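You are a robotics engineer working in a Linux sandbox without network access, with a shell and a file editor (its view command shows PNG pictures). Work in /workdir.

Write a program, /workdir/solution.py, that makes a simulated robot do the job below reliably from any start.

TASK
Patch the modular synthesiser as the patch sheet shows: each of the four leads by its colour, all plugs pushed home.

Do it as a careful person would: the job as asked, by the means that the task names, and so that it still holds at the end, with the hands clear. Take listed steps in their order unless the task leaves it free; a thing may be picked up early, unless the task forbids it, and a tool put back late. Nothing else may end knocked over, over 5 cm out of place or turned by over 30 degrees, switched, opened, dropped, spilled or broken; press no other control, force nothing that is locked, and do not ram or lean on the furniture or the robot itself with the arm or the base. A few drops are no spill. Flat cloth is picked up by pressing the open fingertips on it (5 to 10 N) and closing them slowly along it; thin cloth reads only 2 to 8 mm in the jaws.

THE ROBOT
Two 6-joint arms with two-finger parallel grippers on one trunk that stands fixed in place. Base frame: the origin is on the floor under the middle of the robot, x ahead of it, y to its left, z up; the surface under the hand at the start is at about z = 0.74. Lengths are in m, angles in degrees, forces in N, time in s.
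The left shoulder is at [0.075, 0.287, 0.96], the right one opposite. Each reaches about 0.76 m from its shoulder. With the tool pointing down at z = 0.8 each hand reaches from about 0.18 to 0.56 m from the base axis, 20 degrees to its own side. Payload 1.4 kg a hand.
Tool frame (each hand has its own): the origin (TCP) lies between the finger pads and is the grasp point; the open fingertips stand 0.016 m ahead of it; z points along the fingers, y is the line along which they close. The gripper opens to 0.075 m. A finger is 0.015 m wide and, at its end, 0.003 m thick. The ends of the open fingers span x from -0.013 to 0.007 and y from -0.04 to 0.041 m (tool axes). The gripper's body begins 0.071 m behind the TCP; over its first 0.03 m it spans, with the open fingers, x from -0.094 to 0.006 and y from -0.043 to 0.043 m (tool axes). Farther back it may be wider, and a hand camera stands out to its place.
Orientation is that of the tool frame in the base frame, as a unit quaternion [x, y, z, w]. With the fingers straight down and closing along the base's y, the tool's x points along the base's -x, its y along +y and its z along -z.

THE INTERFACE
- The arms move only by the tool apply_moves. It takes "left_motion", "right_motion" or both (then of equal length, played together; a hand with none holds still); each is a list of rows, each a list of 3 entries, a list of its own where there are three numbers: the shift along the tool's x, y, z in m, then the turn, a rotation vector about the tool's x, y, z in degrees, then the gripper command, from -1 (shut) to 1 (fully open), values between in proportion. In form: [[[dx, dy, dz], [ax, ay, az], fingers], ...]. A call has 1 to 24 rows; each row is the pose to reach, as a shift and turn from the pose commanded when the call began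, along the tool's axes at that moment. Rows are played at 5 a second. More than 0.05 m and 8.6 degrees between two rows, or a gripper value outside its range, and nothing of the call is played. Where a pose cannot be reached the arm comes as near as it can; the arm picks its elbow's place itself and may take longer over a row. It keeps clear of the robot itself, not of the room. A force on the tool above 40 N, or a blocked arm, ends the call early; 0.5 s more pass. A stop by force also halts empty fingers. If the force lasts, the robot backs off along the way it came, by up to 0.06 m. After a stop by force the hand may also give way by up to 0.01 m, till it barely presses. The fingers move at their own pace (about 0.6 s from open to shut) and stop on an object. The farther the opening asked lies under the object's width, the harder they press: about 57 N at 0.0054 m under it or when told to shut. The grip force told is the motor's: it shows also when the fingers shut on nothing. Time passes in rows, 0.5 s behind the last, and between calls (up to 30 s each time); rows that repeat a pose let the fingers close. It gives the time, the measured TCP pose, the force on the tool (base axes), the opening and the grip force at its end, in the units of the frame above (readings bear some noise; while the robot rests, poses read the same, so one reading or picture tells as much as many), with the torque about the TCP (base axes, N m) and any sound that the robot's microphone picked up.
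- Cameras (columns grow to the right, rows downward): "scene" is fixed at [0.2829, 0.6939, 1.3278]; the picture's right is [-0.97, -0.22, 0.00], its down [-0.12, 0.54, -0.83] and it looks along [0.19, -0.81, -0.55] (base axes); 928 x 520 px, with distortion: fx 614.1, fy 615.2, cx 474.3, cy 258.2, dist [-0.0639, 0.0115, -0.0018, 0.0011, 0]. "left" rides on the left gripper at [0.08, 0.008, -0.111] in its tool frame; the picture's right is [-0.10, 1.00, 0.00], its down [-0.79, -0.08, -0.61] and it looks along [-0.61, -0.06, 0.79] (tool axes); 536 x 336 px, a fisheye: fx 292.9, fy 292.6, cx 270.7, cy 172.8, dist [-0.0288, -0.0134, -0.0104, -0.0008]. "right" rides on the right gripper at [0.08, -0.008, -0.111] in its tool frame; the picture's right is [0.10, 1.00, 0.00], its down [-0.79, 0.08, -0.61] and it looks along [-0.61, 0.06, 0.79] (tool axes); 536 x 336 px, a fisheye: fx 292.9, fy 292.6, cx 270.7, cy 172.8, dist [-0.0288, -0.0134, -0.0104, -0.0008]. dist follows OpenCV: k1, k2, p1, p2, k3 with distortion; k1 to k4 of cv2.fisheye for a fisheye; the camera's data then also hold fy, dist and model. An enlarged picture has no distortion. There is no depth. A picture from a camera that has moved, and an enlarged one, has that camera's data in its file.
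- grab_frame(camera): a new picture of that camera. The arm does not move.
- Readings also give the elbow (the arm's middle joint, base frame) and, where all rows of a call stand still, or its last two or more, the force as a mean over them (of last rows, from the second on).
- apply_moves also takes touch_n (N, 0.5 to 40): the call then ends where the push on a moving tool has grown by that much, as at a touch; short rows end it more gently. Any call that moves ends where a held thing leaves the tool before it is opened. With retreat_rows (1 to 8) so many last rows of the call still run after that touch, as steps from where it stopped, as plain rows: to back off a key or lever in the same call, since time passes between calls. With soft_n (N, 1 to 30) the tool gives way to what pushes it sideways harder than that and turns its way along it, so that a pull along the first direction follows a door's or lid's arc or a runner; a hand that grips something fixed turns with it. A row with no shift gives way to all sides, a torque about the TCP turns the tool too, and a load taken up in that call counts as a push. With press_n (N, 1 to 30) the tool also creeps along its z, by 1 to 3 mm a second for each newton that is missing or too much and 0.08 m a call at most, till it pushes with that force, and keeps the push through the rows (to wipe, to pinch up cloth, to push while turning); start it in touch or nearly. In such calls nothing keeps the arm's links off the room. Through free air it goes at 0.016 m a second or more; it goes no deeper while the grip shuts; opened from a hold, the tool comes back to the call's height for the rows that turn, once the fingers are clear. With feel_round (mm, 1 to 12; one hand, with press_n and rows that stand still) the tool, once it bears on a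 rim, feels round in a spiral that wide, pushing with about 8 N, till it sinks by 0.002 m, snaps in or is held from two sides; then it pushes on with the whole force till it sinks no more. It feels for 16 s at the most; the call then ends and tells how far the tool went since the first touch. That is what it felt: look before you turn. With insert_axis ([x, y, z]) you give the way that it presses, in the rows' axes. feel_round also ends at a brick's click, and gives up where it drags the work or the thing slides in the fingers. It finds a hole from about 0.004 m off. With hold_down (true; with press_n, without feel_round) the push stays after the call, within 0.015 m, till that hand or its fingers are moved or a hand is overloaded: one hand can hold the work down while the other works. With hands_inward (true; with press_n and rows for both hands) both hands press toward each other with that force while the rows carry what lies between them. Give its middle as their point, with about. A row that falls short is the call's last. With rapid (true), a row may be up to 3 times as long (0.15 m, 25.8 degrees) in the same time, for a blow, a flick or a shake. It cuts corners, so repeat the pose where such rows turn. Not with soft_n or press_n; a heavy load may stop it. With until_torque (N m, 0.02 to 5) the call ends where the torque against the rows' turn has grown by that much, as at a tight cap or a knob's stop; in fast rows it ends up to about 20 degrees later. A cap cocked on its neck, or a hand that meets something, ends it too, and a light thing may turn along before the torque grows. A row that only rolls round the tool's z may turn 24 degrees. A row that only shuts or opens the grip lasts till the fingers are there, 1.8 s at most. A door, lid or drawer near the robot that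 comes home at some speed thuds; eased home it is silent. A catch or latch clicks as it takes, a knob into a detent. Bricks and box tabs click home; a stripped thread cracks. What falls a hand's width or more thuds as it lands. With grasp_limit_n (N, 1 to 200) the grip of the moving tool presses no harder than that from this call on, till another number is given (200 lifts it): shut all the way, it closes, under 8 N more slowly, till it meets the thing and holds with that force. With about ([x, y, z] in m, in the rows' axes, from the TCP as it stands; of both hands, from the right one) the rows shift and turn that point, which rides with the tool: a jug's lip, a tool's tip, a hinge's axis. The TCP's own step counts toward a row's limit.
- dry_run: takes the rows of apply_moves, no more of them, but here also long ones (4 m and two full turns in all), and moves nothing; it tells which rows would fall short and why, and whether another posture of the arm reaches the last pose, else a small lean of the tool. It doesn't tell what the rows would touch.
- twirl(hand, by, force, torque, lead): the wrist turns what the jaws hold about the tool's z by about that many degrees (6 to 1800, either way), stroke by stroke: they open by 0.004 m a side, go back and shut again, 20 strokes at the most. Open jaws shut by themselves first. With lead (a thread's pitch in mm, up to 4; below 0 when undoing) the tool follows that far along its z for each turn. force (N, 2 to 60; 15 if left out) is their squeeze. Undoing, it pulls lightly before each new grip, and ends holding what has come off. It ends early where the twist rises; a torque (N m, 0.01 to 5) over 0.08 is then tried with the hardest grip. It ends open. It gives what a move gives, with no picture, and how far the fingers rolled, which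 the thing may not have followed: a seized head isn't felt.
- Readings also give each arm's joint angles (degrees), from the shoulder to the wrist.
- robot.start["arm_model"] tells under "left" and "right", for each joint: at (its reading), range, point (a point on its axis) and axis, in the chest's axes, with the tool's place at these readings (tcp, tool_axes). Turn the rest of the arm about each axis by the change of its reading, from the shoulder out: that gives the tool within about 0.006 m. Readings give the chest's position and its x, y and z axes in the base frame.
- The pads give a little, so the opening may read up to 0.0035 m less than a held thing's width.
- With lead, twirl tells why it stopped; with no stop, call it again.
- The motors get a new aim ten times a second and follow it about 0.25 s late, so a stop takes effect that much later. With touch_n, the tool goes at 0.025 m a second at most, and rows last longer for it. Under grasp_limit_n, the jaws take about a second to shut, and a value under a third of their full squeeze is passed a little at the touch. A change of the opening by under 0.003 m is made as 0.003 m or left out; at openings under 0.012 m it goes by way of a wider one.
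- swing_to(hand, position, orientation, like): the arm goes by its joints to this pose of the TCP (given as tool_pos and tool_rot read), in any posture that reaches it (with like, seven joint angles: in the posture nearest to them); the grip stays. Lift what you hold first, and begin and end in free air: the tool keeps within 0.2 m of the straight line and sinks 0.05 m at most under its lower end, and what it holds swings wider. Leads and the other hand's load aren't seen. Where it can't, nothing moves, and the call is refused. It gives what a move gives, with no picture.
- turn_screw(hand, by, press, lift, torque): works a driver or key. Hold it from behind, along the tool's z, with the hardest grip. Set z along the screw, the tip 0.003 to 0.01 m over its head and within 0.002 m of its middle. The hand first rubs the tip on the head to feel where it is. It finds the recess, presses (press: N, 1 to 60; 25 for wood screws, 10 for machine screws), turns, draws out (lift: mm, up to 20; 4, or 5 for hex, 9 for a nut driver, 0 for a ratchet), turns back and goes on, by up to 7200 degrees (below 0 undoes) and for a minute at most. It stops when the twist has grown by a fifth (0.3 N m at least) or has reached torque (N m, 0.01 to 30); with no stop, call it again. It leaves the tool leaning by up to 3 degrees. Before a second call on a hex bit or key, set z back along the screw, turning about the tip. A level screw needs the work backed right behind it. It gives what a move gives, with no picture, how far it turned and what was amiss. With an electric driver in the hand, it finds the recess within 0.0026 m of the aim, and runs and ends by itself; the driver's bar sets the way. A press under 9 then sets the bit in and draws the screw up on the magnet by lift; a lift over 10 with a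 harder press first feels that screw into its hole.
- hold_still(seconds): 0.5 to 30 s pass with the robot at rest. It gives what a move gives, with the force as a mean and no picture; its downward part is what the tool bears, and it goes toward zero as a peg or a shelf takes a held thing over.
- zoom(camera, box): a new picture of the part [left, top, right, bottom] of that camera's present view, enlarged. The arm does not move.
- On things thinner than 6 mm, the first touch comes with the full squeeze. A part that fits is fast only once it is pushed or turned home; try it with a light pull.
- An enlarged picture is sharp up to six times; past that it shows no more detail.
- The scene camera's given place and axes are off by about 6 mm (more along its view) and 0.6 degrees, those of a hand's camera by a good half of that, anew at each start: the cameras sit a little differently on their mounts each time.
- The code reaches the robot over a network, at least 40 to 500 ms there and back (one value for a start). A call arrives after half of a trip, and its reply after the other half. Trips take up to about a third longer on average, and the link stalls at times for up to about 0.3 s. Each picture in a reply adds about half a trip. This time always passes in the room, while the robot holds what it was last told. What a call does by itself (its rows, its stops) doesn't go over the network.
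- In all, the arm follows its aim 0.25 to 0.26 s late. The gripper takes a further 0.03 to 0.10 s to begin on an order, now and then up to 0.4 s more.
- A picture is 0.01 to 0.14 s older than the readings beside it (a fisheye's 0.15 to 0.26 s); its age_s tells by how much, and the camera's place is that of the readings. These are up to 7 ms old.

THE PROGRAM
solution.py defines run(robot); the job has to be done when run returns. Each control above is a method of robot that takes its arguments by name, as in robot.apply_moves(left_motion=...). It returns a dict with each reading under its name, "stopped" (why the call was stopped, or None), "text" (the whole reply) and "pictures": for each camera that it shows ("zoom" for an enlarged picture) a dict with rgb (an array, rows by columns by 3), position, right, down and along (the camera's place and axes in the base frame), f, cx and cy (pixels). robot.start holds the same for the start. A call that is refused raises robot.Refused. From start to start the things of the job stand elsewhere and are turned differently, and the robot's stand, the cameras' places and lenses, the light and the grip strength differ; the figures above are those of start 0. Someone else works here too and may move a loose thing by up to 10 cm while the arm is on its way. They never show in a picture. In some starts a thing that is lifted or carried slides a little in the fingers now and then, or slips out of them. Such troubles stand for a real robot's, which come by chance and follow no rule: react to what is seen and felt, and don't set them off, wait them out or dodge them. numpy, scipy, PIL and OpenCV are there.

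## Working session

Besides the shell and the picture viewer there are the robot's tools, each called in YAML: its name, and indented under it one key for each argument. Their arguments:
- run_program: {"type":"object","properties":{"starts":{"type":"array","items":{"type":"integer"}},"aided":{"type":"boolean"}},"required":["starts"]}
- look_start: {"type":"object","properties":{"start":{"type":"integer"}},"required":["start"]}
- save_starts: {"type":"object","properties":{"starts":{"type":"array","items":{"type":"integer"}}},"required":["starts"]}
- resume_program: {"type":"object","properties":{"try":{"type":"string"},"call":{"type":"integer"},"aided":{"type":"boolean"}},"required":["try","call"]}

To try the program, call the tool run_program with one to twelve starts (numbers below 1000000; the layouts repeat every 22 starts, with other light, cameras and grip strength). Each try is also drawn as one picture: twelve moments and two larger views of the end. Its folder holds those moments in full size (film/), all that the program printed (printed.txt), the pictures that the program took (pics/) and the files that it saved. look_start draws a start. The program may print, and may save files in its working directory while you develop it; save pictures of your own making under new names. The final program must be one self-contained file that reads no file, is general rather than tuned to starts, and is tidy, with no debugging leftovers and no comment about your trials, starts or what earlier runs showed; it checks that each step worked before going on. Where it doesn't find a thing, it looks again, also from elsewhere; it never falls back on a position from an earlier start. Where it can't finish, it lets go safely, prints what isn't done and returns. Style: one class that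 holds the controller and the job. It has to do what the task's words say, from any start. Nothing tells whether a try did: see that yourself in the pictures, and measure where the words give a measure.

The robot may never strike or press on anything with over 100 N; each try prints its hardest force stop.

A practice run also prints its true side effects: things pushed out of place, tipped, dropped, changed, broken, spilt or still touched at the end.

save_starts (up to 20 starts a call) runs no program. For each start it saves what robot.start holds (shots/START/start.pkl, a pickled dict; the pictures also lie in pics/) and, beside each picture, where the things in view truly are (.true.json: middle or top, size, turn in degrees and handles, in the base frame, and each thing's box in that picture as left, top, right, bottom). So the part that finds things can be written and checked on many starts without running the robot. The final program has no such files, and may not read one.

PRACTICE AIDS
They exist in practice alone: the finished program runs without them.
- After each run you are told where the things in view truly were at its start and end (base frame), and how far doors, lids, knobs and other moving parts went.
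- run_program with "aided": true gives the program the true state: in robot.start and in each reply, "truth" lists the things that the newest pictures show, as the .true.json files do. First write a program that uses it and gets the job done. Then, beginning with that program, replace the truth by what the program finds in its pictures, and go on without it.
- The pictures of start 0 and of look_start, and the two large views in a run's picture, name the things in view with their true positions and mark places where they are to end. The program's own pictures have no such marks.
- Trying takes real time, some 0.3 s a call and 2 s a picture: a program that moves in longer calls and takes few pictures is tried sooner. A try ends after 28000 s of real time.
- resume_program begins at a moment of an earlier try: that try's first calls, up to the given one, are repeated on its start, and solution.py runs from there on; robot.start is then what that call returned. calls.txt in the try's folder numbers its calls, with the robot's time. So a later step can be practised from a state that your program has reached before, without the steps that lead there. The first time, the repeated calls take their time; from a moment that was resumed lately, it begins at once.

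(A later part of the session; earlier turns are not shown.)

run_program:
  starts: [451,452,453,454,455,456,457,458,459,460,461]

```text
start 451: the program ran to its end; ended at 1068 s after 676 calls; force stops 0; side effects: none; picture: runs/054_start451/film.png
truly, at the start (base frame, m): red synthesiser lead middle [0.445, 0.02, 0.743]; red patch plug middle [0.365, 0.07, 0.745], turned -109.0 degrees; red patch plug middle [0.351, 0.028, 0.745], turned -109.0 degrees; yellow synthesiser lead middle [0.531, -0.384, 0.743]; yellow patch plug middle [0.441, -0.354, 0.745], turned -95.0 degrees; yellow patch plug middle [0.438, -0.398, 0.745], turned -95.0 degrees; green synthesiser lead middle [0.489, 0.137, 0.743]; green patch plug middle [0.422, 0.166, 0.745], turned -89.0 degrees; green patch plug middle [0.423, 0.122, 0.745], turned -89.0 degrees; blue synthesiser lead middle [0.415, -0.067, 0.743]; blue patch plug middle [0.326, -0.039, 0.745], turned -94.0 degrees; blue patch plug middle [0.323, -0.083, 0.745], turned -94.0 degrees; filter knob middle [0.565, 0.042, 0.805], turned to 0.0 degrees (shut -135.0, open 135.0); oscillator knob middle [0.567, 0.102, 0.805], turned to 0.0 degrees (shut -135.0, open 135.0); wave knob middle [0.563, -0.018, 0.805], turned to 0.0 degrees (shut -135.0, open 135.0); modular synthesiser middle [0.541, -0.018, 0.77], turned -92.0 degrees
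truly, at the end (base frame, m): red synthesiser lead middle [0.562, 0.068, 0.877]; red patch plug middle [0.532, 0.058, 0.808], turned -140.0 degrees; red patch plug middle [0.534, 0.118, 0.808], turned 157.0 degrees; yellow synthesiser lead middle [0.539, 0.037, 0.886]; yellow patch plug middle [0.53, -0.002, 0.808], turned -40.0 degrees; yellow patch plug middle [0.498, 0.044, 0.808], turned -5.0 degrees; green synthesiser lead middle [0.528, -0.116, 0.875]; green patch plug middle [0.491, -0.136, 0.808], turned 174.0 degrees; green patch plug middle [0.526, -0.092, 0.808], turned 20.0 degrees; blue synthesiser lead middle [0.564, -0.039, 0.85]; blue patch plug middle [0.525, -0.122, 0.808], turned -91.0 degrees; blue patch plug middle [0.531, 0.028, 0.808], turned 60.0 degrees; amplifier knob middle [0.558, -0.138, 0.805], turned to -0.0 degrees (shut -135.0, open 135.0); oscillator knob middle [0.568, 0.101, 0.805], turned to -0.0 degrees (shut -135.0, open 135.0); envelope knob middle [0.561, -0.079, 0.805], turned to -0.0 degrees (shut -135.0, open 135.0); filter knob middle [0.565, 0.041, 0.805], turned to -0.0 degrees (shut -135.0, open 135.0)
truly, parts that move: filter knob turns from -135 (shut) to 135 (open) degrees: 0 at the start, 0 to 0 on the way, -0 at the end; oscillator knob turns from -135 (shut) to 135 (open) degrees: 0 at the start, 0 to 0 on the way, -0 at the end; wave knob turns from -135 (shut) to 135 (open) degrees: 0 at the start, 0 to 0 on the way, -0 at the end; amplifier knob turns from -135 (shut) to 135 (open) degrees: 0 at the start, 0 to 0 on the way, -0 at the end; envelope knob turns from -135 (shut) to 135 (open) degrees: 0 at the start, 0 to 0 on the way, -0 at the end

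start 452: the program ran to its end; ended at 733 s after 574 calls; force stops 0; side effects: none; picture: runs/054_start452/film.png
truly, at the start (base frame, m): red synthesiser lead middle [0.492, 0.181, 0.743]; red patch plug middle [0.409, 0.226, 0.745], turned -107.0 degrees; red patch plug middle [0.398, 0.184, 0.745], turned -105.0 degrees; yellow synthesiser lead middle [0.437, -0.179, 0.743]; yellow patch plug middle [0.356, -0.13, 0.745], turned -108.0 degrees; yellow patch plug middle [0.343, -0.172, 0.745], turned -108.0 degrees; green synthesiser lead middle [0.52, 0.259, 0.743]; green patch plug middle [0.453, 0.321, 0.745], turned -125.0 degrees; green patch plug middle [0.427, 0.285, 0.745], turned -125.0 degrees; blue synthesiser lead middle [0.391, 0.02, 0.743]; blue patch plug middle [0.312, 0.071, 0.745], turned -110.0 degrees; blue patch plug middle [0.298, 0.03, 0.745], turned -110.0 degrees; oscillator knob middle [0.595, 0.195, 0.805], turned to 0.0 degrees (shut -135.0, open 135.0); filter knob middle [0.592, 0.135, 0.805], turned to 0.0 degrees (shut -135.0, open 135.0); wave knob middle [0.589, 0.076, 0.805], turned to 0.0 degrees (shut -135.0, open 135.0); modular synthesiser middle [0.567, 0.077, 0.77], turned -93.0 degrees
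truly, at the end (base frame, m): red synthesiser lead middle [0.576, 0.189, 0.891]; red patch plug middle [0.562, 0.212, 0.808], turned -123.0 degrees; red patch plug middle [0.559, 0.152, 0.808], turned 166.0 degrees; yellow synthesiser lead middle [0.583, 0.122, 0.869]; yellow patch plug middle [0.526, 0.138, 0.808], turned 136.0 degrees; yellow patch plug middle [0.557, 0.092, 0.808], turned -68.0 degrees; green synthesiser lead middle [0.55, -0.041, 0.887]; green patch plug middle [0.518, -0.042, 0.808], turned -135.0 degrees; green patch plug middle [0.553, 0.002, 0.808], turned 138.0 degrees; blue synthesiser lead middle [0.593, 0.043, 0.857]; blue patch plug middle [0.552, -0.028, 0.808], turned -177.0 degrees; blue patch plug middle [0.558, 0.121, 0.808], turned -23.0 degrees; oscillator knob middle [0.595, 0.195, 0.805], turned to 0.0 degrees (shut -135.0, open 135.0); filter knob middle [0.593, 0.135, 0.805], turned to 0.0 degrees (shut -135.0, open 135.0); wave knob middle [0.59, 0.075, 0.805], turned to 0.0 degrees (shut -135.0, open 135.0); modular synthesiser middle [0.568, 0.076, 0.77], turned -93.0 degrees
truly, parts that move: oscillator knob turns from -135 (shut) to 135 (open) degrees: 0 at the start, 0 to 0 on the way, 0 at the end; filter knob turns from -135 (shut) to 135 (open) degrees: 0 at the start, 0 to 0 on the way, 0 at the end; wave knob turns from -135 (shut) to 135 (open) degrees: 0 at the start, 0 to 0 on the way, 0 at the end; amplifier knob turns from -135 (shut) to 135 (open) degrees: 0 at the start, 0 to 0 on the way, 0 at the end; envelope knob turns from -135 (shut) to 135 (open) degrees: 0 at the start, 0 to 0 on the way, 0 at the end

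start 453: the program ran to its end; ended at 1093 s after 726 calls; force stops 0; side effects: none; picture: runs/054_start453/film.png
truly, at the start (base frame, m): red synthesiser lead middle [0.456, 0.112, 0.743]; red patch plug middle [0.366, 0.14, 0.745], turned -94.0 degrees; red patch plug middle [0.363, 0.096, 0.745], turned -94.0 degrees; yellow synthesiser lead middle [0.514, -0.3, 0.743]; yellow patch plug middle [0.42, -0.3, 0.745], turned -77.0 degrees; yellow patch plug middle [0.43, -0.342, 0.745], turned -77.0 degrees; green synthesiser lead middle [0.484, 0.191, 0.742]; green patch plug middle [0.428, 0.235, 0.745], turned -104.0 degrees; green patch plug middle [0.417, 0.192, 0.745], turned -104.0 degrees; blue synthesiser lead middle [0.463, -0.117, 0.743]; blue patch plug middle [0.372, -0.096, 0.745], turned -90.0 degrees; blue patch plug middle [0.372, -0.14, 0.745], turned -90.0 degrees; amplifier knob middle [0.571, -0.083, 0.805], turned to 0.0 degrees (shut -135.0, open 135.0); oscillator knob middle [0.571, 0.157, 0.805], turned to -0.0 degrees (shut -135.0, open 135.0); filter knob middle [0.571, 0.097, 0.805], turned to 0.0 degrees (shut -135.0, open 135.0); envelope knob middle [0.571, -0.023, 0.805], turned to 0.0 degrees (shut -135.0, open 135.0)
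truly, at the end (base frame, m): red synthesiser lead middle [0.567, 0.148, 0.877]; red patch plug middle [0.536, 0.112, 0.808], turned -75.0 degrees; red patch plug middle [0.536, 0.173, 0.808], turned 144.0 degrees; yellow synthesiser lead middle [0.53, 0.061, 0.894]; yellow patch plug middle [0.502, 0.098, 0.808], turned 20.0 degrees; yellow patch plug middle [0.535, 0.052, 0.808], turned -108.0 degrees; green synthesiser lead middle [0.52, -0.037, 0.86]; green patch plug middle [0.535, -0.037, 0.808], turned -139.0 degrees; green patch plug middle [0.501, -0.082, 0.808], turned 92.0 degrees; blue synthesiser lead middle [0.57, 0.017, 0.849]; blue patch plug middle [0.534, -0.067, 0.808], turned -87.0 degrees; blue patch plug middle [0.535, 0.082, 0.808], turned 60.0 degrees; oscillator knob middle [0.57, 0.157, 0.805], turned to -0.0 degrees (shut -135.0, open 135.0); amplifier knob middle [0.568, -0.083, 0.805], turned to -0.0 degrees (shut -135.0, open 135.0); filter knob middle [0.569, 0.097, 0.805], turned to -0.0 degrees (shut -135.0, open 135.0); envelope knob middle [0.569, -0.023, 0.805], turned to -0.0 degrees (shut -135.0, open 135.0)
truly, parts that move: amplifier knob turns from -135 (shut) to 135 (open) degrees: 0 at the start, 0 to 0 on the way, -0 at the end; oscillator knob turns from -135 (shut) to 135 (open) degrees: -0 at the start, -0 to -0 on the way, -0 at the end; filter knob turns from -135 (shut) to 135 (open) degrees: 0 at the start, 0 to 0 on the way, -0 at the end; envelope knob turns from -135 (shut) to 135 (open) degrees: 0 at the start, 0 to 0 on the way, -0 at the end; wave knob turns from -135 (shut) to 135 (open) degrees: 0 at the start, 0 to 0 on the way, -0 at the end

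start 454: the program ran to its end; ended at 755 s after 668 calls; force stops 0; side effects: none; picture: runs/054_start454/film.png
truly, at the start (base frame, m): red synthesiser lead middle [0.482, 0.02, 0.742]; red patch plug middle [0.398, 0.062, 0.745], turned -103.0 degrees; red patch plug middle [0.388, 0.019, 0.745], turned -103.0 degrees; yellow synthesiser lead middle [0.377, -0.285, 0.743]; yellow patch plug middle [0.29, -0.251, 0.745], turned -98.0 degrees; yellow patch plug middle [0.283, -0.294, 0.745], turned -98.0 degrees; green synthesiser lead middle [0.388, 0.121, 0.743]; green patch plug middle [0.331, 0.196, 0.745], turned -129.0 degrees; green patch plug middle [0.304, 0.162, 0.745], turned -129.0 degrees; blue synthesiser lead middle [0.422, -0.144, 0.743]; blue patch plug middle [0.328, -0.138, 0.745], turned -80.0 degrees; blue patch plug middle [0.336, -0.182, 0.745], turned -80.0 degrees; oscillator knob middle [0.546, 0.047, 0.805], turned to -0.0 degrees (shut -135.0, open 135.0); filter knob middle [0.544, -0.013, 0.805], turned to -0.0 degrees (shut -135.0, open 135.0); amplifier knob middle [0.54, -0.192, 0.805], turned to -0.0 degrees (shut -135.0, open 135.0); envelope knob middle [0.541, -0.132, 0.805], turned to -0.0 degrees (shut -135.0, open 135.0)
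truly, at the end (base frame, m): red synthesiser lead middle [0.56, 0.033, 0.858]; red patch plug middle [0.51, 0.004, 0.808], turned -150.0 degrees; red patch plug middle [0.512, 0.064, 0.808], turned -57.0 degrees; yellow synthesiser lead middle [0.509, -0.025, 0.892]; yellow patch plug middle [0.508, -0.056, 0.808], turned 58.0 degrees; yellow patch plug middle [0.476, -0.01, 0.808], turned -4.0 degrees; green synthesiser lead middle [0.505, -0.169, 0.892]; green patch plug middle [0.505, -0.146, 0.808], turned -143.0 degrees; green patch plug middle [0.47, -0.19, 0.808], turned 145.0 degrees; blue synthesiser lead middle [0.547, -0.099, 0.849]; blue patch plug middle [0.504, -0.176, 0.808], turned -140.0 degrees; blue patch plug middle [0.509, -0.026, 0.808], turned -27.0 degrees; amplifier knob middle [0.537, -0.192, 0.805], turned to 0.0 degrees (shut -135.0, open 135.0); envelope knob middle [0.539, -0.132, 0.805], turned to 0.0 degrees (shut -135.0, open 135.0); wave knob middle [0.541, -0.072, 0.805], turned to 0.0 degrees (shut -135.0, open 135.0); modular synthesiser middle [0.519, -0.072, 0.77], turned -92.0 degrees
truly, parts that move: oscillator knob turns from -135 (shut) to 135 (open) degrees: -0 at the start, -0 to -0 on the way, 0 at the end; filter knob turns from -135 (shut) to 135 (open) degrees: -0 at the start, -0 to -0 on the way, 0 at the end; amplifier knob turns from -135 (shut) to 135 (open) degrees: -0 at the start, -0 to -0 on the way, 0 at the end; envelope knob turns from -135 (shut) to 135 (open) degrees: -0 at the start, -0 to -0 on the way, 0 at the end; wave knob turns from -135 (shut) to 135 (open) degrees: -0 at the start, -0 to -0 on the way, 0 at the end

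start 455: the program ran to its end; ended at 629 s after 458 calls; force stops 0; side effects: none; picture: runs/054_start455/film.png
truly, at the start (base frame, m): red synthesiser lead middle [0.408, 0.079, 0.743]; red patch plug middle [0.314, 0.067, 0.745], turned -69.0 degrees; red patch plug middle [0.33, 0.026, 0.745], turned -69.0 degrees; yellow synthesiser lead middle [0.434, -0.288, 0.743]; yellow patch plug middle [0.371, -0.218, 0.745], turned -125.0 degrees; yellow patch plug middle [0.346, -0.254, 0.745], turned -125.0 degrees; green synthesiser lead middle [0.475, 0.213, 0.743]; green patch plug middle [0.406, 0.276, 0.745], turned -118.0 degrees; green patch plug middle [0.385, 0.238, 0.745], turned -118.0 degrees; blue synthesiser lead middle [0.385, -0.048, 0.743]; blue patch plug middle [0.296, -0.018, 0.745], turned -95.0 degrees; blue patch plug middle [0.292, -0.062, 0.745], turned -95.0 degrees; oscillator knob middle [0.57, 0.08, 0.805], turned to -0.0 degrees (shut -135.0, open 135.0); filter knob middle [0.573, 0.02, 0.805], turned to -0.0 degrees (shut -135.0, open 135.0); wave knob middle [0.576, -0.04, 0.805], turned to -0.0 degrees (shut -135.0, open 135.0); modular synthesiser middle [0.554, -0.041, 0.77], turned -88.0 degrees
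truly, at the end (base frame, m): red synthesiser lead middle [0.578, 0.071, 0.875]; red patch plug middle [0.536, 0.094, 0.808], turned -107.0 degrees; red patch plug middle [0.539, 0.034, 0.808], turned 50.0 degrees; yellow synthesiser lead middle [0.558, 0.004, 0.878]; yellow patch plug middle [0.506, 0.018, 0.808], turned 134.0 degrees; yellow patch plug middle [0.541, -0.026, 0.808], turned -65.0 degrees; green synthesiser lead middle [0.536, -0.118, 0.892]; green patch plug middle [0.545, -0.116, 0.808], turned -61.0 degrees; green patch plug middle [0.514, -0.162, 0.808], turned 147.0 degrees; blue synthesiser lead middle [0.562, -0.066, 0.885]; blue patch plug middle [0.546, -0.146, 0.808], turned -65.0 degrees; blue patch plug middle [0.54, 0.004, 0.808], turned 69.0 degrees; amplifier knob middle [0.581, -0.159, 0.805], turned to 0.0 degrees (shut -135.0, open 135.0); envelope knob middle [0.578, -0.099, 0.805], turned to 0.0 degrees (shut -135.0, open 135.0); oscillator knob middle [0.57, 0.08, 0.805], turned to 0.0 degrees (shut -135.0, open 135.0); wave knob middle [0.576, -0.04, 0.805], turned to 0.0 degrees (shut -135.0, open 135.0)
truly, parts that move: oscillator knob turns from -135 (shut) to 135 (open) degrees: -0 at the start, -0 to -0 on the way, 0 at the end; filter knob turns from -135 (shut) to 135 (open) degrees: -0 at the start, -0 to -0 on the way, 0 at the end; wave knob turns from -135 (shut) to 135 (open) degrees: -0 at the start, -0 to -0 on the way, 0 at the end; amplifier knob turns from -135 (shut) to 135 (open) degrees: -0 at the start, -0 to -0 on the way, 0 at the end; envelope knob turns from -135 (shut) to 135 (open) degrees: -0 at the start, -0 to -0 on the way, 0 at the end

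start 456: the program ran to its end; ended at 700 s after 612 calls; force stops 0; side effects: none; picture: runs/054_start456/film.png
truly, at the start (base frame, m): red synthesiser lead middle [0.439, 0.041, 0.743]; red patch plug middle [0.354, 0.081, 0.745], turned -102.0 degrees; red patch plug middle [0.345, 0.038, 0.745], turned -102.0 degrees; yellow synthesiser lead middle [0.49, -0.265, 0.743]; yellow patch plug middle [0.399, -0.239, 0.745], turned -92.0 degrees; yellow patch plug middle [0.397, -0.283, 0.745], turned -92.0 degrees; green synthesiser lead middle [0.397, 0.251, 0.743]; green patch plug middle [0.303, 0.25, 0.745], turned -75.0 degrees; green patch plug middle [0.314, 0.207, 0.745], turned -75.0 degrees; blue synthesiser lead middle [0.467, -0.136, 0.743]; blue patch plug middle [0.381, -0.095, 0.745], turned -103.0 degrees; blue patch plug middle [0.375, -0.138, 0.745], turned -102.0 degrees; oscillator knob middle [0.565, 0.143, 0.805], turned to 0.0 degrees (shut -135.0, open 135.0); filter knob middle [0.573, 0.084, 0.805], turned to 0.0 degrees (shut -135.0, open 135.0); wave knob middle [0.581, 0.024, 0.805], turned to 0.0 degrees (shut -135.0, open 135.0); amplifier knob middle [0.597, -0.094, 0.805], turned to 0.0 degrees (shut -135.0, open 135.0)
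truly, at the end (base frame, m): red synthesiser lead middle [0.56, 0.123, 0.888]; red patch plug middle [0.538, 0.095, 0.809], turned -169.0 degrees; red patch plug middle [0.53, 0.154, 0.808], turned 172.0 degrees; yellow synthesiser lead middle [0.548, 0.075, 0.886]; yellow patch plug middle [0.546, 0.035, 0.808], turned -21.0 degrees; yellow patch plug middle [0.507, 0.076, 0.808], turned -2.0 degrees; green synthesiser lead middle [0.58, -0.088, 0.851]; green patch plug middle [0.557, -0.054, 0.808], turned -106.0 degrees; green patch plug middle [0.531, -0.103, 0.808], turned 150.0 degrees; blue synthesiser lead middle [0.564, -0.012, 0.88]; blue patch plug middle [0.542, 0.065, 0.808], turned 92.0 degrees; blue patch plug middle [0.561, -0.084, 0.808], turned -43.0 degrees; oscillator knob middle [0.566, 0.144, 0.805], turned to -0.0 degrees (shut -135.0, open 135.0); filter knob middle [0.574, 0.084, 0.805], turned to -0.0 degrees (shut -135.0, open 135.0); amplifier knob middle [0.597, -0.094, 0.805], turned to -0.0 degrees (shut -135.0, open 135.0); wave knob middle [0.581, 0.025, 0.805], turned to -0.0 degrees (shut -135.0, open 135.0)
truly, parts that move: oscillator knob turns from -135 (shut) to 135 (open) degrees: 0 at the start, 0 to 0 on the way, -0 at the end; filter knob turns from -135 (shut) to 135 (open) degrees: 0 at the start, 0 to 0 on the way, -0 at the end; wave knob turns from -135 (shut) to 135 (open) degrees: 0 at the start, 0 to 0 on the way, -0 at the end; amplifier knob turns from -135 (shut) to 135 (open) degrees: 0 at the start, 0 to 0 on the way, -0 at the end; envelope knob turns from -135 (shut) to 135 (open) degrees: 0 at the start, 0 to 0 on the way, -0 at the end

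start 457: the program ran to its end; ended at 703 s after 581 calls; force stops 0; side effects: none; picture: runs/054_start457/film.png
truly, at the start (base frame, m): red synthesiser lead middle [0.4, -0.034, 0.743]; red patch plug middle [0.313, 0.002, 0.745], turned -99.0 degrees; red patch plug middle [0.307, -0.042, 0.745], turned -99.0 degrees; yellow synthesiser lead middle [0.418, -0.269, 0.743]; yellow patch plug middle [0.334, -0.226, 0.745], turned -104.0 degrees; yellow patch plug middle [0.324, -0.268, 0.745], turned -104.0 degrees; green synthesiser lead middle [0.331, 0.064, 0.743]; green patch plug middle [0.241, 0.093, 0.745], turned -94.0 degrees; green patch plug middle [0.238, 0.049, 0.745], turned -94.0 degrees; blue synthesiser lead middle [0.473, -0.179, 0.743]; blue patch plug middle [0.395, -0.135, 0.745], turned -114.0 degrees; blue patch plug middle [0.377, -0.175, 0.745], turned -114.0 degrees; amplifier knob middle [0.541, -0.207, 0.805], turned to 0.0 degrees (shut -135.0, open 135.0); envelope knob middle [0.548, -0.147, 0.805], turned to 0.0 degrees (shut -135.0, open 135.0); oscillator knob middle [0.566, 0.032, 0.805], turned to 0.0 degrees (shut -135.0, open 135.0); filter knob middle [0.56, -0.028, 0.805], turned to 0.0 degrees (shut -135.0, open 135.0)
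truly, at the end (base frame, m): red synthesiser lead middle [0.571, 0.011, 0.849]; red patch plug middle [0.533, 0.051, 0.808], turned 54.0 degrees; red patch plug middle [0.527, -0.009, 0.808], turned -77.0 degrees; yellow synthesiser lead middle [0.527, -0.036, 0.889]; yellow patch plug middle [0.521, -0.068, 0.808], turned -71.0 degrees; yellow patch plug middle [0.493, -0.02, 0.808], turned -2.0 degrees; green synthesiser lead middle [0.504, -0.186, 0.892]; green patch plug middle [0.475, -0.199, 0.808], turned 169.0 degrees; green patch plug middle [0.512, -0.158, 0.808], turned -122.0 degrees; blue synthesiser lead middle [0.539, -0.123, 0.844]; blue patch plug middle [0.509, -0.188, 0.808], turned -114.0 degrees; blue patch plug middle [0.524, -0.039, 0.808], turned -94.0 degrees; amplifier knob middle [0.541, -0.206, 0.805], turned to -0.0 degrees (shut -135.0, open 135.0); envelope knob middle [0.547, -0.146, 0.805], turned to -0.0 degrees (shut -135.0, open 135.0); wave knob middle [0.553, -0.087, 0.805], turned to -0.0 degrees (shut -135.0, open 135.0); modular synthesiser middle [0.531, -0.085, 0.77], turned -96.0 degrees
truly, parts that move: amplifier knob turns from -135 (shut) to 135 (open) degrees: 0 at the start, 0 to 0 on the way, -0 at the end; envelope knob turns from -135 (shut) to 135 (open) degrees: 0 at the start, 0 to 0 on the way, -0 at the end; oscillator knob turns from -135 (shut) to 135 (open) degrees: 0 at the start, 0 to 0 on the way, -0 at the end; filter knob turns from -135 (shut) to 135 (open) degrees: 0 at the start, 0 to 0 on the way, -0 at the end; wave knob turns from -135 (shut) to 135 (open) degrees: 0 at the start, 0 to 0 on the way, -0 at the end

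start 458: the program ran to its end; ended at 842 s after 603 calls; force stops 0; side effects: none; picture: runs/054_start458/film.png
truly, at the start (base frame, m): red synthesiser lead middle [0.47, 0.148, 0.742]; red patch plug middle [0.381, 0.118, 0.745], turned -56.0 degrees; red patch plug middle [0.404, 0.079, 0.746], turned -57.0 degrees; yellow synthesiser lead middle [0.347, -0.202, 0.743]; yellow patch plug middle [0.255, -0.18, 0.745], turned -90.0 degrees; yellow patch plug middle [0.255, -0.224, 0.745], turned -90.0 degrees; green synthesiser lead middle [0.46, 0.211, 0.744]; green patch plug middle [0.409, 0.294, 0.745], turned -133.0 degrees; green patch plug middle [0.367, 0.239, 0.745], turned -121.0 degrees; blue synthesiser lead middle [0.429, -0.127, 0.743]; blue patch plug middle [0.354, -0.072, 0.745], turned -113.0 degrees; blue patch plug middle [0.337, -0.112, 0.745], turned -113.0 degrees; oscillator knob middle [0.54, 0.113, 0.805], turned to -0.0 degrees (shut -135.0, open 135.0); filter knob middle [0.54, 0.053, 0.805], turned to -0.0 degrees (shut -135.0, open 135.0); wave knob middle [0.541, -0.007, 0.805], turned to -0.0 degrees (shut -135.0, open 135.0); modular synthesiser middle [0.519, -0.007, 0.77], turned -89.0 degrees
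truly, at the end (base frame, m): red synthesiser lead middle [0.551, 0.088, 0.853]; red patch plug middle [0.505, 0.068, 0.808], turned 171.0 degrees; red patch plug middle [0.504, 0.128, 0.808], turned -36.0 degrees; yellow synthesiser lead middle [0.514, 0.047, 0.885]; yellow patch plug middle [0.506, 0.008, 0.808], turned -29.0 degrees; yellow patch plug middle [0.473, 0.052, 0.808], turned -5.0 degrees; green synthesiser lead middle [0.527, -0.132, 0.865]; green patch plug middle [0.476, -0.128, 0.808], turned -179.0 degrees; green patch plug middle [0.508, -0.082, 0.808], turned -77.0 degrees; blue synthesiser lead middle [0.518, -0.045, 0.882]; blue patch plug middle [0.506, 0.038, 0.808], turned 56.0 degrees; blue patch plug middle [0.509, -0.112, 0.808], turned -120.0 degrees; amplifier knob middle [0.543, -0.126, 0.805], turned to 0.0 degrees (shut -135.0, open 135.0); oscillator knob middle [0.539, 0.113, 0.805], turned to 0.0 degrees (shut -135.0, open 135.0); envelope knob middle [0.542, -0.067, 0.805], turned to 0.0 degrees (shut -135.0, open 135.0); filter knob middle [0.54, 0.053, 0.805], turned to 0.0 degrees (shut -135.0, open 135.0)
truly, parts that move: oscillator knob turns from -135 (shut) to 135 (open) degrees: -0 at the start, -0 to -0 on the way, 0 at the end; filter knob turns from -135 (shut) to 135 (open) degrees: -0 at the start, -0 to -0 on the way, 0 at the end; wave knob turns from -135 (shut) to 135 (open) degrees: -0 at the start, -0 to -0 on the way, 0 at the end; amplifier knob turns from -135 (shut) to 135 (open) degrees: -0 at the start, -0 to -0 on the way, 0 at the end; envelope knob turns from -135 (shut) to 135 (open) degrees: -0 at the start, -0 to -0 on the way, 0 at the end

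start 459: the program ran to its end; ended at 595 s after 514 calls; force stops 0; side effects: none; picture: runs/054_start459/film.png
truly, at the start (base frame, m): red synthesiser lead middle [0.428, -0.061, 0.743]; red patch plug middle [0.335, -0.074, 0.745], turned -69.0 degrees; red patch plug middle [0.351, -0.115, 0.746], turned -69.0 degrees; yellow synthesiser lead middle [0.337, -0.23, 0.743]; yellow patch plug middle [0.249, -0.262, 0.745], turned -56.0 degrees; yellow patch plug middle [0.273, -0.299, 0.745], turned -57.0 degrees; green synthesiser lead middle [0.339, 0.062, 0.743]; green patch plug middle [0.279, 0.135, 0.745], turned -126.0 degrees; green patch plug middle [0.253, 0.099, 0.745], turned -126.0 degrees; blue synthesiser lead middle [0.338, -0.133, 0.743]; blue patch plug middle [0.245, -0.135, 0.745], turned -75.0 degrees; blue patch plug middle [0.256, -0.178, 0.745], turned -75.0 degrees; amplifier knob middle [0.539, -0.243, 0.805], turned to -0.0 degrees (shut -135.0, open 135.0); envelope knob middle [0.542, -0.183, 0.805], turned to -0.0 degrees (shut -135.0, open 135.0); oscillator knob middle [0.551, -0.003, 0.805], turned to -0.0 degrees (shut -135.0, open 135.0); wave knob middle [0.545, -0.123, 0.805], turned to -0.0 degrees (shut -135.0, open 135.0)
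truly, at the end (base frame, m): red synthesiser lead middle [0.522, -0.007, 0.886]; red patch plug middle [0.518, 0.014, 0.808], turned -54.0 degrees; red patch plug middle [0.515, -0.046, 0.808], turned 45.0 degrees; yellow synthesiser lead middle [0.539, -0.076, 0.868]; yellow patch plug middle [0.482, -0.06, 0.808], turned 132.0 degrees; yellow patch plug middle [0.512, -0.106, 0.808], turned -74.0 degrees; green synthesiser lead middle [0.528, -0.232, 0.849]; green patch plug middle [0.508, -0.196, 0.808], turned -123.0 degrees; green patch plug middle [0.472, -0.239, 0.808], turned 123.0 degrees; blue synthesiser lead middle [0.549, -0.158, 0.858]; blue patch plug middle [0.514, -0.076, 0.808], turned 128.0 degrees; blue patch plug middle [0.506, -0.226, 0.808], turned -80.0 degrees; amplifier knob middle [0.539, -0.243, 0.805], turned to 0.0 degrees (shut -135.0, open 135.0); envelope knob middle [0.542, -0.183, 0.805], turned to 0.0 degrees (shut -135.0, open 135.0); wave knob middle [0.545, -0.123, 0.805], turned to 0.0 degrees (shut -135.0, open 135.0); modular synthesiser middle [0.523, -0.122, 0.77], turned -93.0 degrees
truly, parts that move: amplifier knob turns from -135 (shut) to 135 (open) degrees: -0 at the start, -0 to -0 on the way, 0 at the end; envelope knob turns from -135 (shut) to 135 (open) degrees: -0 at the start, -0 to -0 on the way, 0 at the end; oscillator knob turns from -135 (shut) to 135 (open) degrees: -0 at the start, -0 to -0 on the way, -0 at the end; wave knob turns from -135 (shut) to 135 (open) degrees: -0 at the start, -0 to -0 on the way, 0 at the end; filter knob turns from -135 (shut) to 135 (open) degrees: -0 at the start, -0 to -0 on the way, 0 at the end

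start 460: the program ran to its end; ended at 558 s after 490 calls; force stops 0; side effects: none; picture: runs/054_start460/film.png
truly, at the start (base frame, m): red synthesiser lead middle [0.336, 0.17, 0.743]; red patch plug middle [0.244, 0.192, 0.745], turned -90.0 degrees; red patch plug middle [0.244, 0.148, 0.745], turned -90.0 degrees; yellow synthesiser lead middle [0.418, -0.188, 0.743]; yellow patch plug middle [0.338, -0.138, 0.745], turned -109.0 degrees; yellow patch plug middle [0.324, -0.18, 0.745], turned -109.0 degrees; green synthesiser lead middle [0.398, 0.282, 0.743]; green patch plug middle [0.305, 0.273, 0.745], turned -71.0 degrees; green patch plug middle [0.319, 0.232, 0.745], turned -71.0 degrees; blue synthesiser lead middle [0.338, 0.036, 0.743]; blue patch plug middle [0.247, 0.056, 0.745], turned -89.0 degrees; blue patch plug middle [0.248, 0.012, 0.745], turned -89.0 degrees; oscillator knob middle [0.539, 0.188, 0.805], turned to -0.0 degrees (shut -135.0, open 135.0); filter knob middle [0.539, 0.128, 0.805], turned to -0.0 degrees (shut -135.0, open 135.0); amplifier knob middle [0.54, -0.052, 0.805], turned to -0.0 degrees (shut -135.0, open 135.0); envelope knob middle [0.54, 0.008, 0.805], turned to -0.0 degrees (shut -135.0, open 135.0)
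truly, at the end (base frame, m): red synthesiser lead middle [0.521, 0.167, 0.892]; red patch plug middle [0.505, 0.143, 0.809], turned -177.0 degrees; red patch plug middle [0.504, 0.203, 0.808], turned -108.0 degrees; yellow synthesiser lead middle [0.507, 0.114, 0.89]; yellow patch plug middle [0.505, 0.083, 0.808], turned -62.0 degrees; yellow patch plug middle [0.472, 0.128, 0.808], turned 1.0 degrees; green synthesiser lead middle [0.533, -0.04, 0.86]; green patch plug middle [0.506, -0.007, 0.808], turned -115.0 degrees; green patch plug middle [0.473, -0.052, 0.808], turned 49.0 degrees; blue synthesiser lead middle [0.533, 0.041, 0.839]; blue patch plug middle [0.505, 0.113, 0.808], turned -116.0 degrees; blue patch plug middle [0.506, -0.037, 0.808], turned 148.0 degrees; oscillator knob middle [0.538, 0.188, 0.805], turned to -0.0 degrees (shut -135.0, open 135.0); filter knob middle [0.539, 0.128, 0.805], turned to -0.0 degrees (shut -135.0, open 135.0); wave knob middle [0.539, 0.068, 0.805], turned to -0.0 degrees (shut -135.0, open 135.0); amplifier knob middle [0.54, -0.052, 0.805], turned to -0.0 degrees (shut -135.0, open 135.0)
truly, parts that move: oscillator knob turns from -135 (shut) to 135 (open) degrees: -0 at the start, -0 to -0 on the way, -0 at the end; filter knob turns from -135 (shut) to 135 (open) degrees: -0 at the start, -0 to -0 on the way, -0 at the end; amplifier knob turns from -135 (shut) to 135 (open) degrees: -0 at the start, -0 to -0 on the way, -0 at the end; envelope knob turns from -135 (shut) to 135 (open) degrees: -0 at the start, -0 to -0 on the way, -0 at the end; wave knob turns from -135 (shut) to 135 (open) degrees: -0 at the start, -0 to -0 on the way, -0 at the end

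start 461: the program ran to its end; ended at 781 s after 603 calls; force stops 0; side effects: none; picture: runs/054_start461/film.png
truly, at the start (base frame, m): red synthesiser lead middle [0.372, 0.075, 0.743]; red patch plug middle [0.279, 0.062, 0.745], turned -69.0 degrees; red patch plug middle [0.295, 0.021, 0.745], turned -69.0 degrees; yellow synthesiser lead middle [0.444, -0.306, 0.743]; yellow patch plug middle [0.366, -0.254, 0.745], turned -110.0 degrees; yellow patch plug middle [0.351, -0.295, 0.745], turned -110.0 degrees; green synthesiser lead middle [0.427, 0.186, 0.743]; green patch plug middle [0.338, 0.212, 0.745], turned -96.0 degrees; green patch plug middle [0.333, 0.168, 0.745], turned -96.0 degrees; blue synthesiser lead middle [0.359, -0.073, 0.743]; blue patch plug middle [0.266, -0.068, 0.745], turned -80.0 degrees; blue patch plug middle [0.273, -0.112, 0.745], turned -80.0 degrees; oscillator knob middle [0.53, 0.137, 0.805], turned to -0.0 degrees (shut -135.0, open 135.0); amplifier knob middle [0.55, -0.102, 0.805], turned to -0.0 degrees (shut -135.0, open 135.0); envelope knob middle [0.545, -0.042, 0.805], turned to -0.0 degrees (shut -135.0, open 135.0); filter knob middle [0.535, 0.078, 0.805], turned to -0.0 degrees (shut -135.0, open 135.0)
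truly, at the end (base frame, m): red synthesiser lead middle [0.534, 0.13, 0.844]; red patch plug middle [0.494, 0.15, 0.808], turned -107.0 degrees; red patch plug middle [0.499, 0.09, 0.808], turned 154.0 degrees; yellow synthesiser lead middle [0.524, 0.063, 0.872]; yellow patch plug middle [0.467, 0.073, 0.808], turned 139.0 degrees; yellow patch plug middle [0.503, 0.03, 0.808], turned -61.0 degrees; green synthesiser lead middle [0.522, -0.095, 0.884]; green patch plug middle [0.48, -0.107, 0.808], turned -132.0 degrees; green patch plug middle [0.51, -0.059, 0.808], turned -52.0 degrees; blue synthesiser lead middle [0.532, -0.01, 0.88]; blue patch plug middle [0.512, -0.089, 0.808], turned -58.0 degrees; blue patch plug middle [0.501, 0.06, 0.808], turned 12.0 degrees; oscillator knob middle [0.529, 0.137, 0.805], turned to 0.0 degrees (shut -135.0, open 135.0); amplifier knob middle [0.547, -0.102, 0.805], turned to 0.0 degrees (shut -135.0, open 135.0); filter knob middle [0.534, 0.078, 0.805], turned to 0.0 degrees (shut -135.0, open 135.0); envelope knob middle [0.543, -0.042, 0.805], turned to 0.0 degrees (shut -135.0, open 135.0)
truly, parts that move: oscillator knob turns from -135 (shut) to 135 (open) degrees: -0 at the start, -0 to -0 on the way, 0 at the end; amplifier knob turns from -135 (shut) to 135 (open) degrees: -0 at the start, -0 to -0 on the way, 0 at the end; envelope knob turns from -135 (shut) to 135 (open) degrees: -0 at the start, -0 to -0 on the way, 0 at the end; filter knob turns from -135 (shut) to 135 (open) degrees: -0 at the start, -0 to -0 on the way, 0 at the end; wave knob turns from -135 (shut) to 135 (open) degrees: -0 at the start, -0 to -0 on the way, 0 at the end
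```

```bash
cd /workdir && cmp solution.py /tmp/final_v38.py && cat runs/054_*/printed.txt | head
```

```text
(no output)
```

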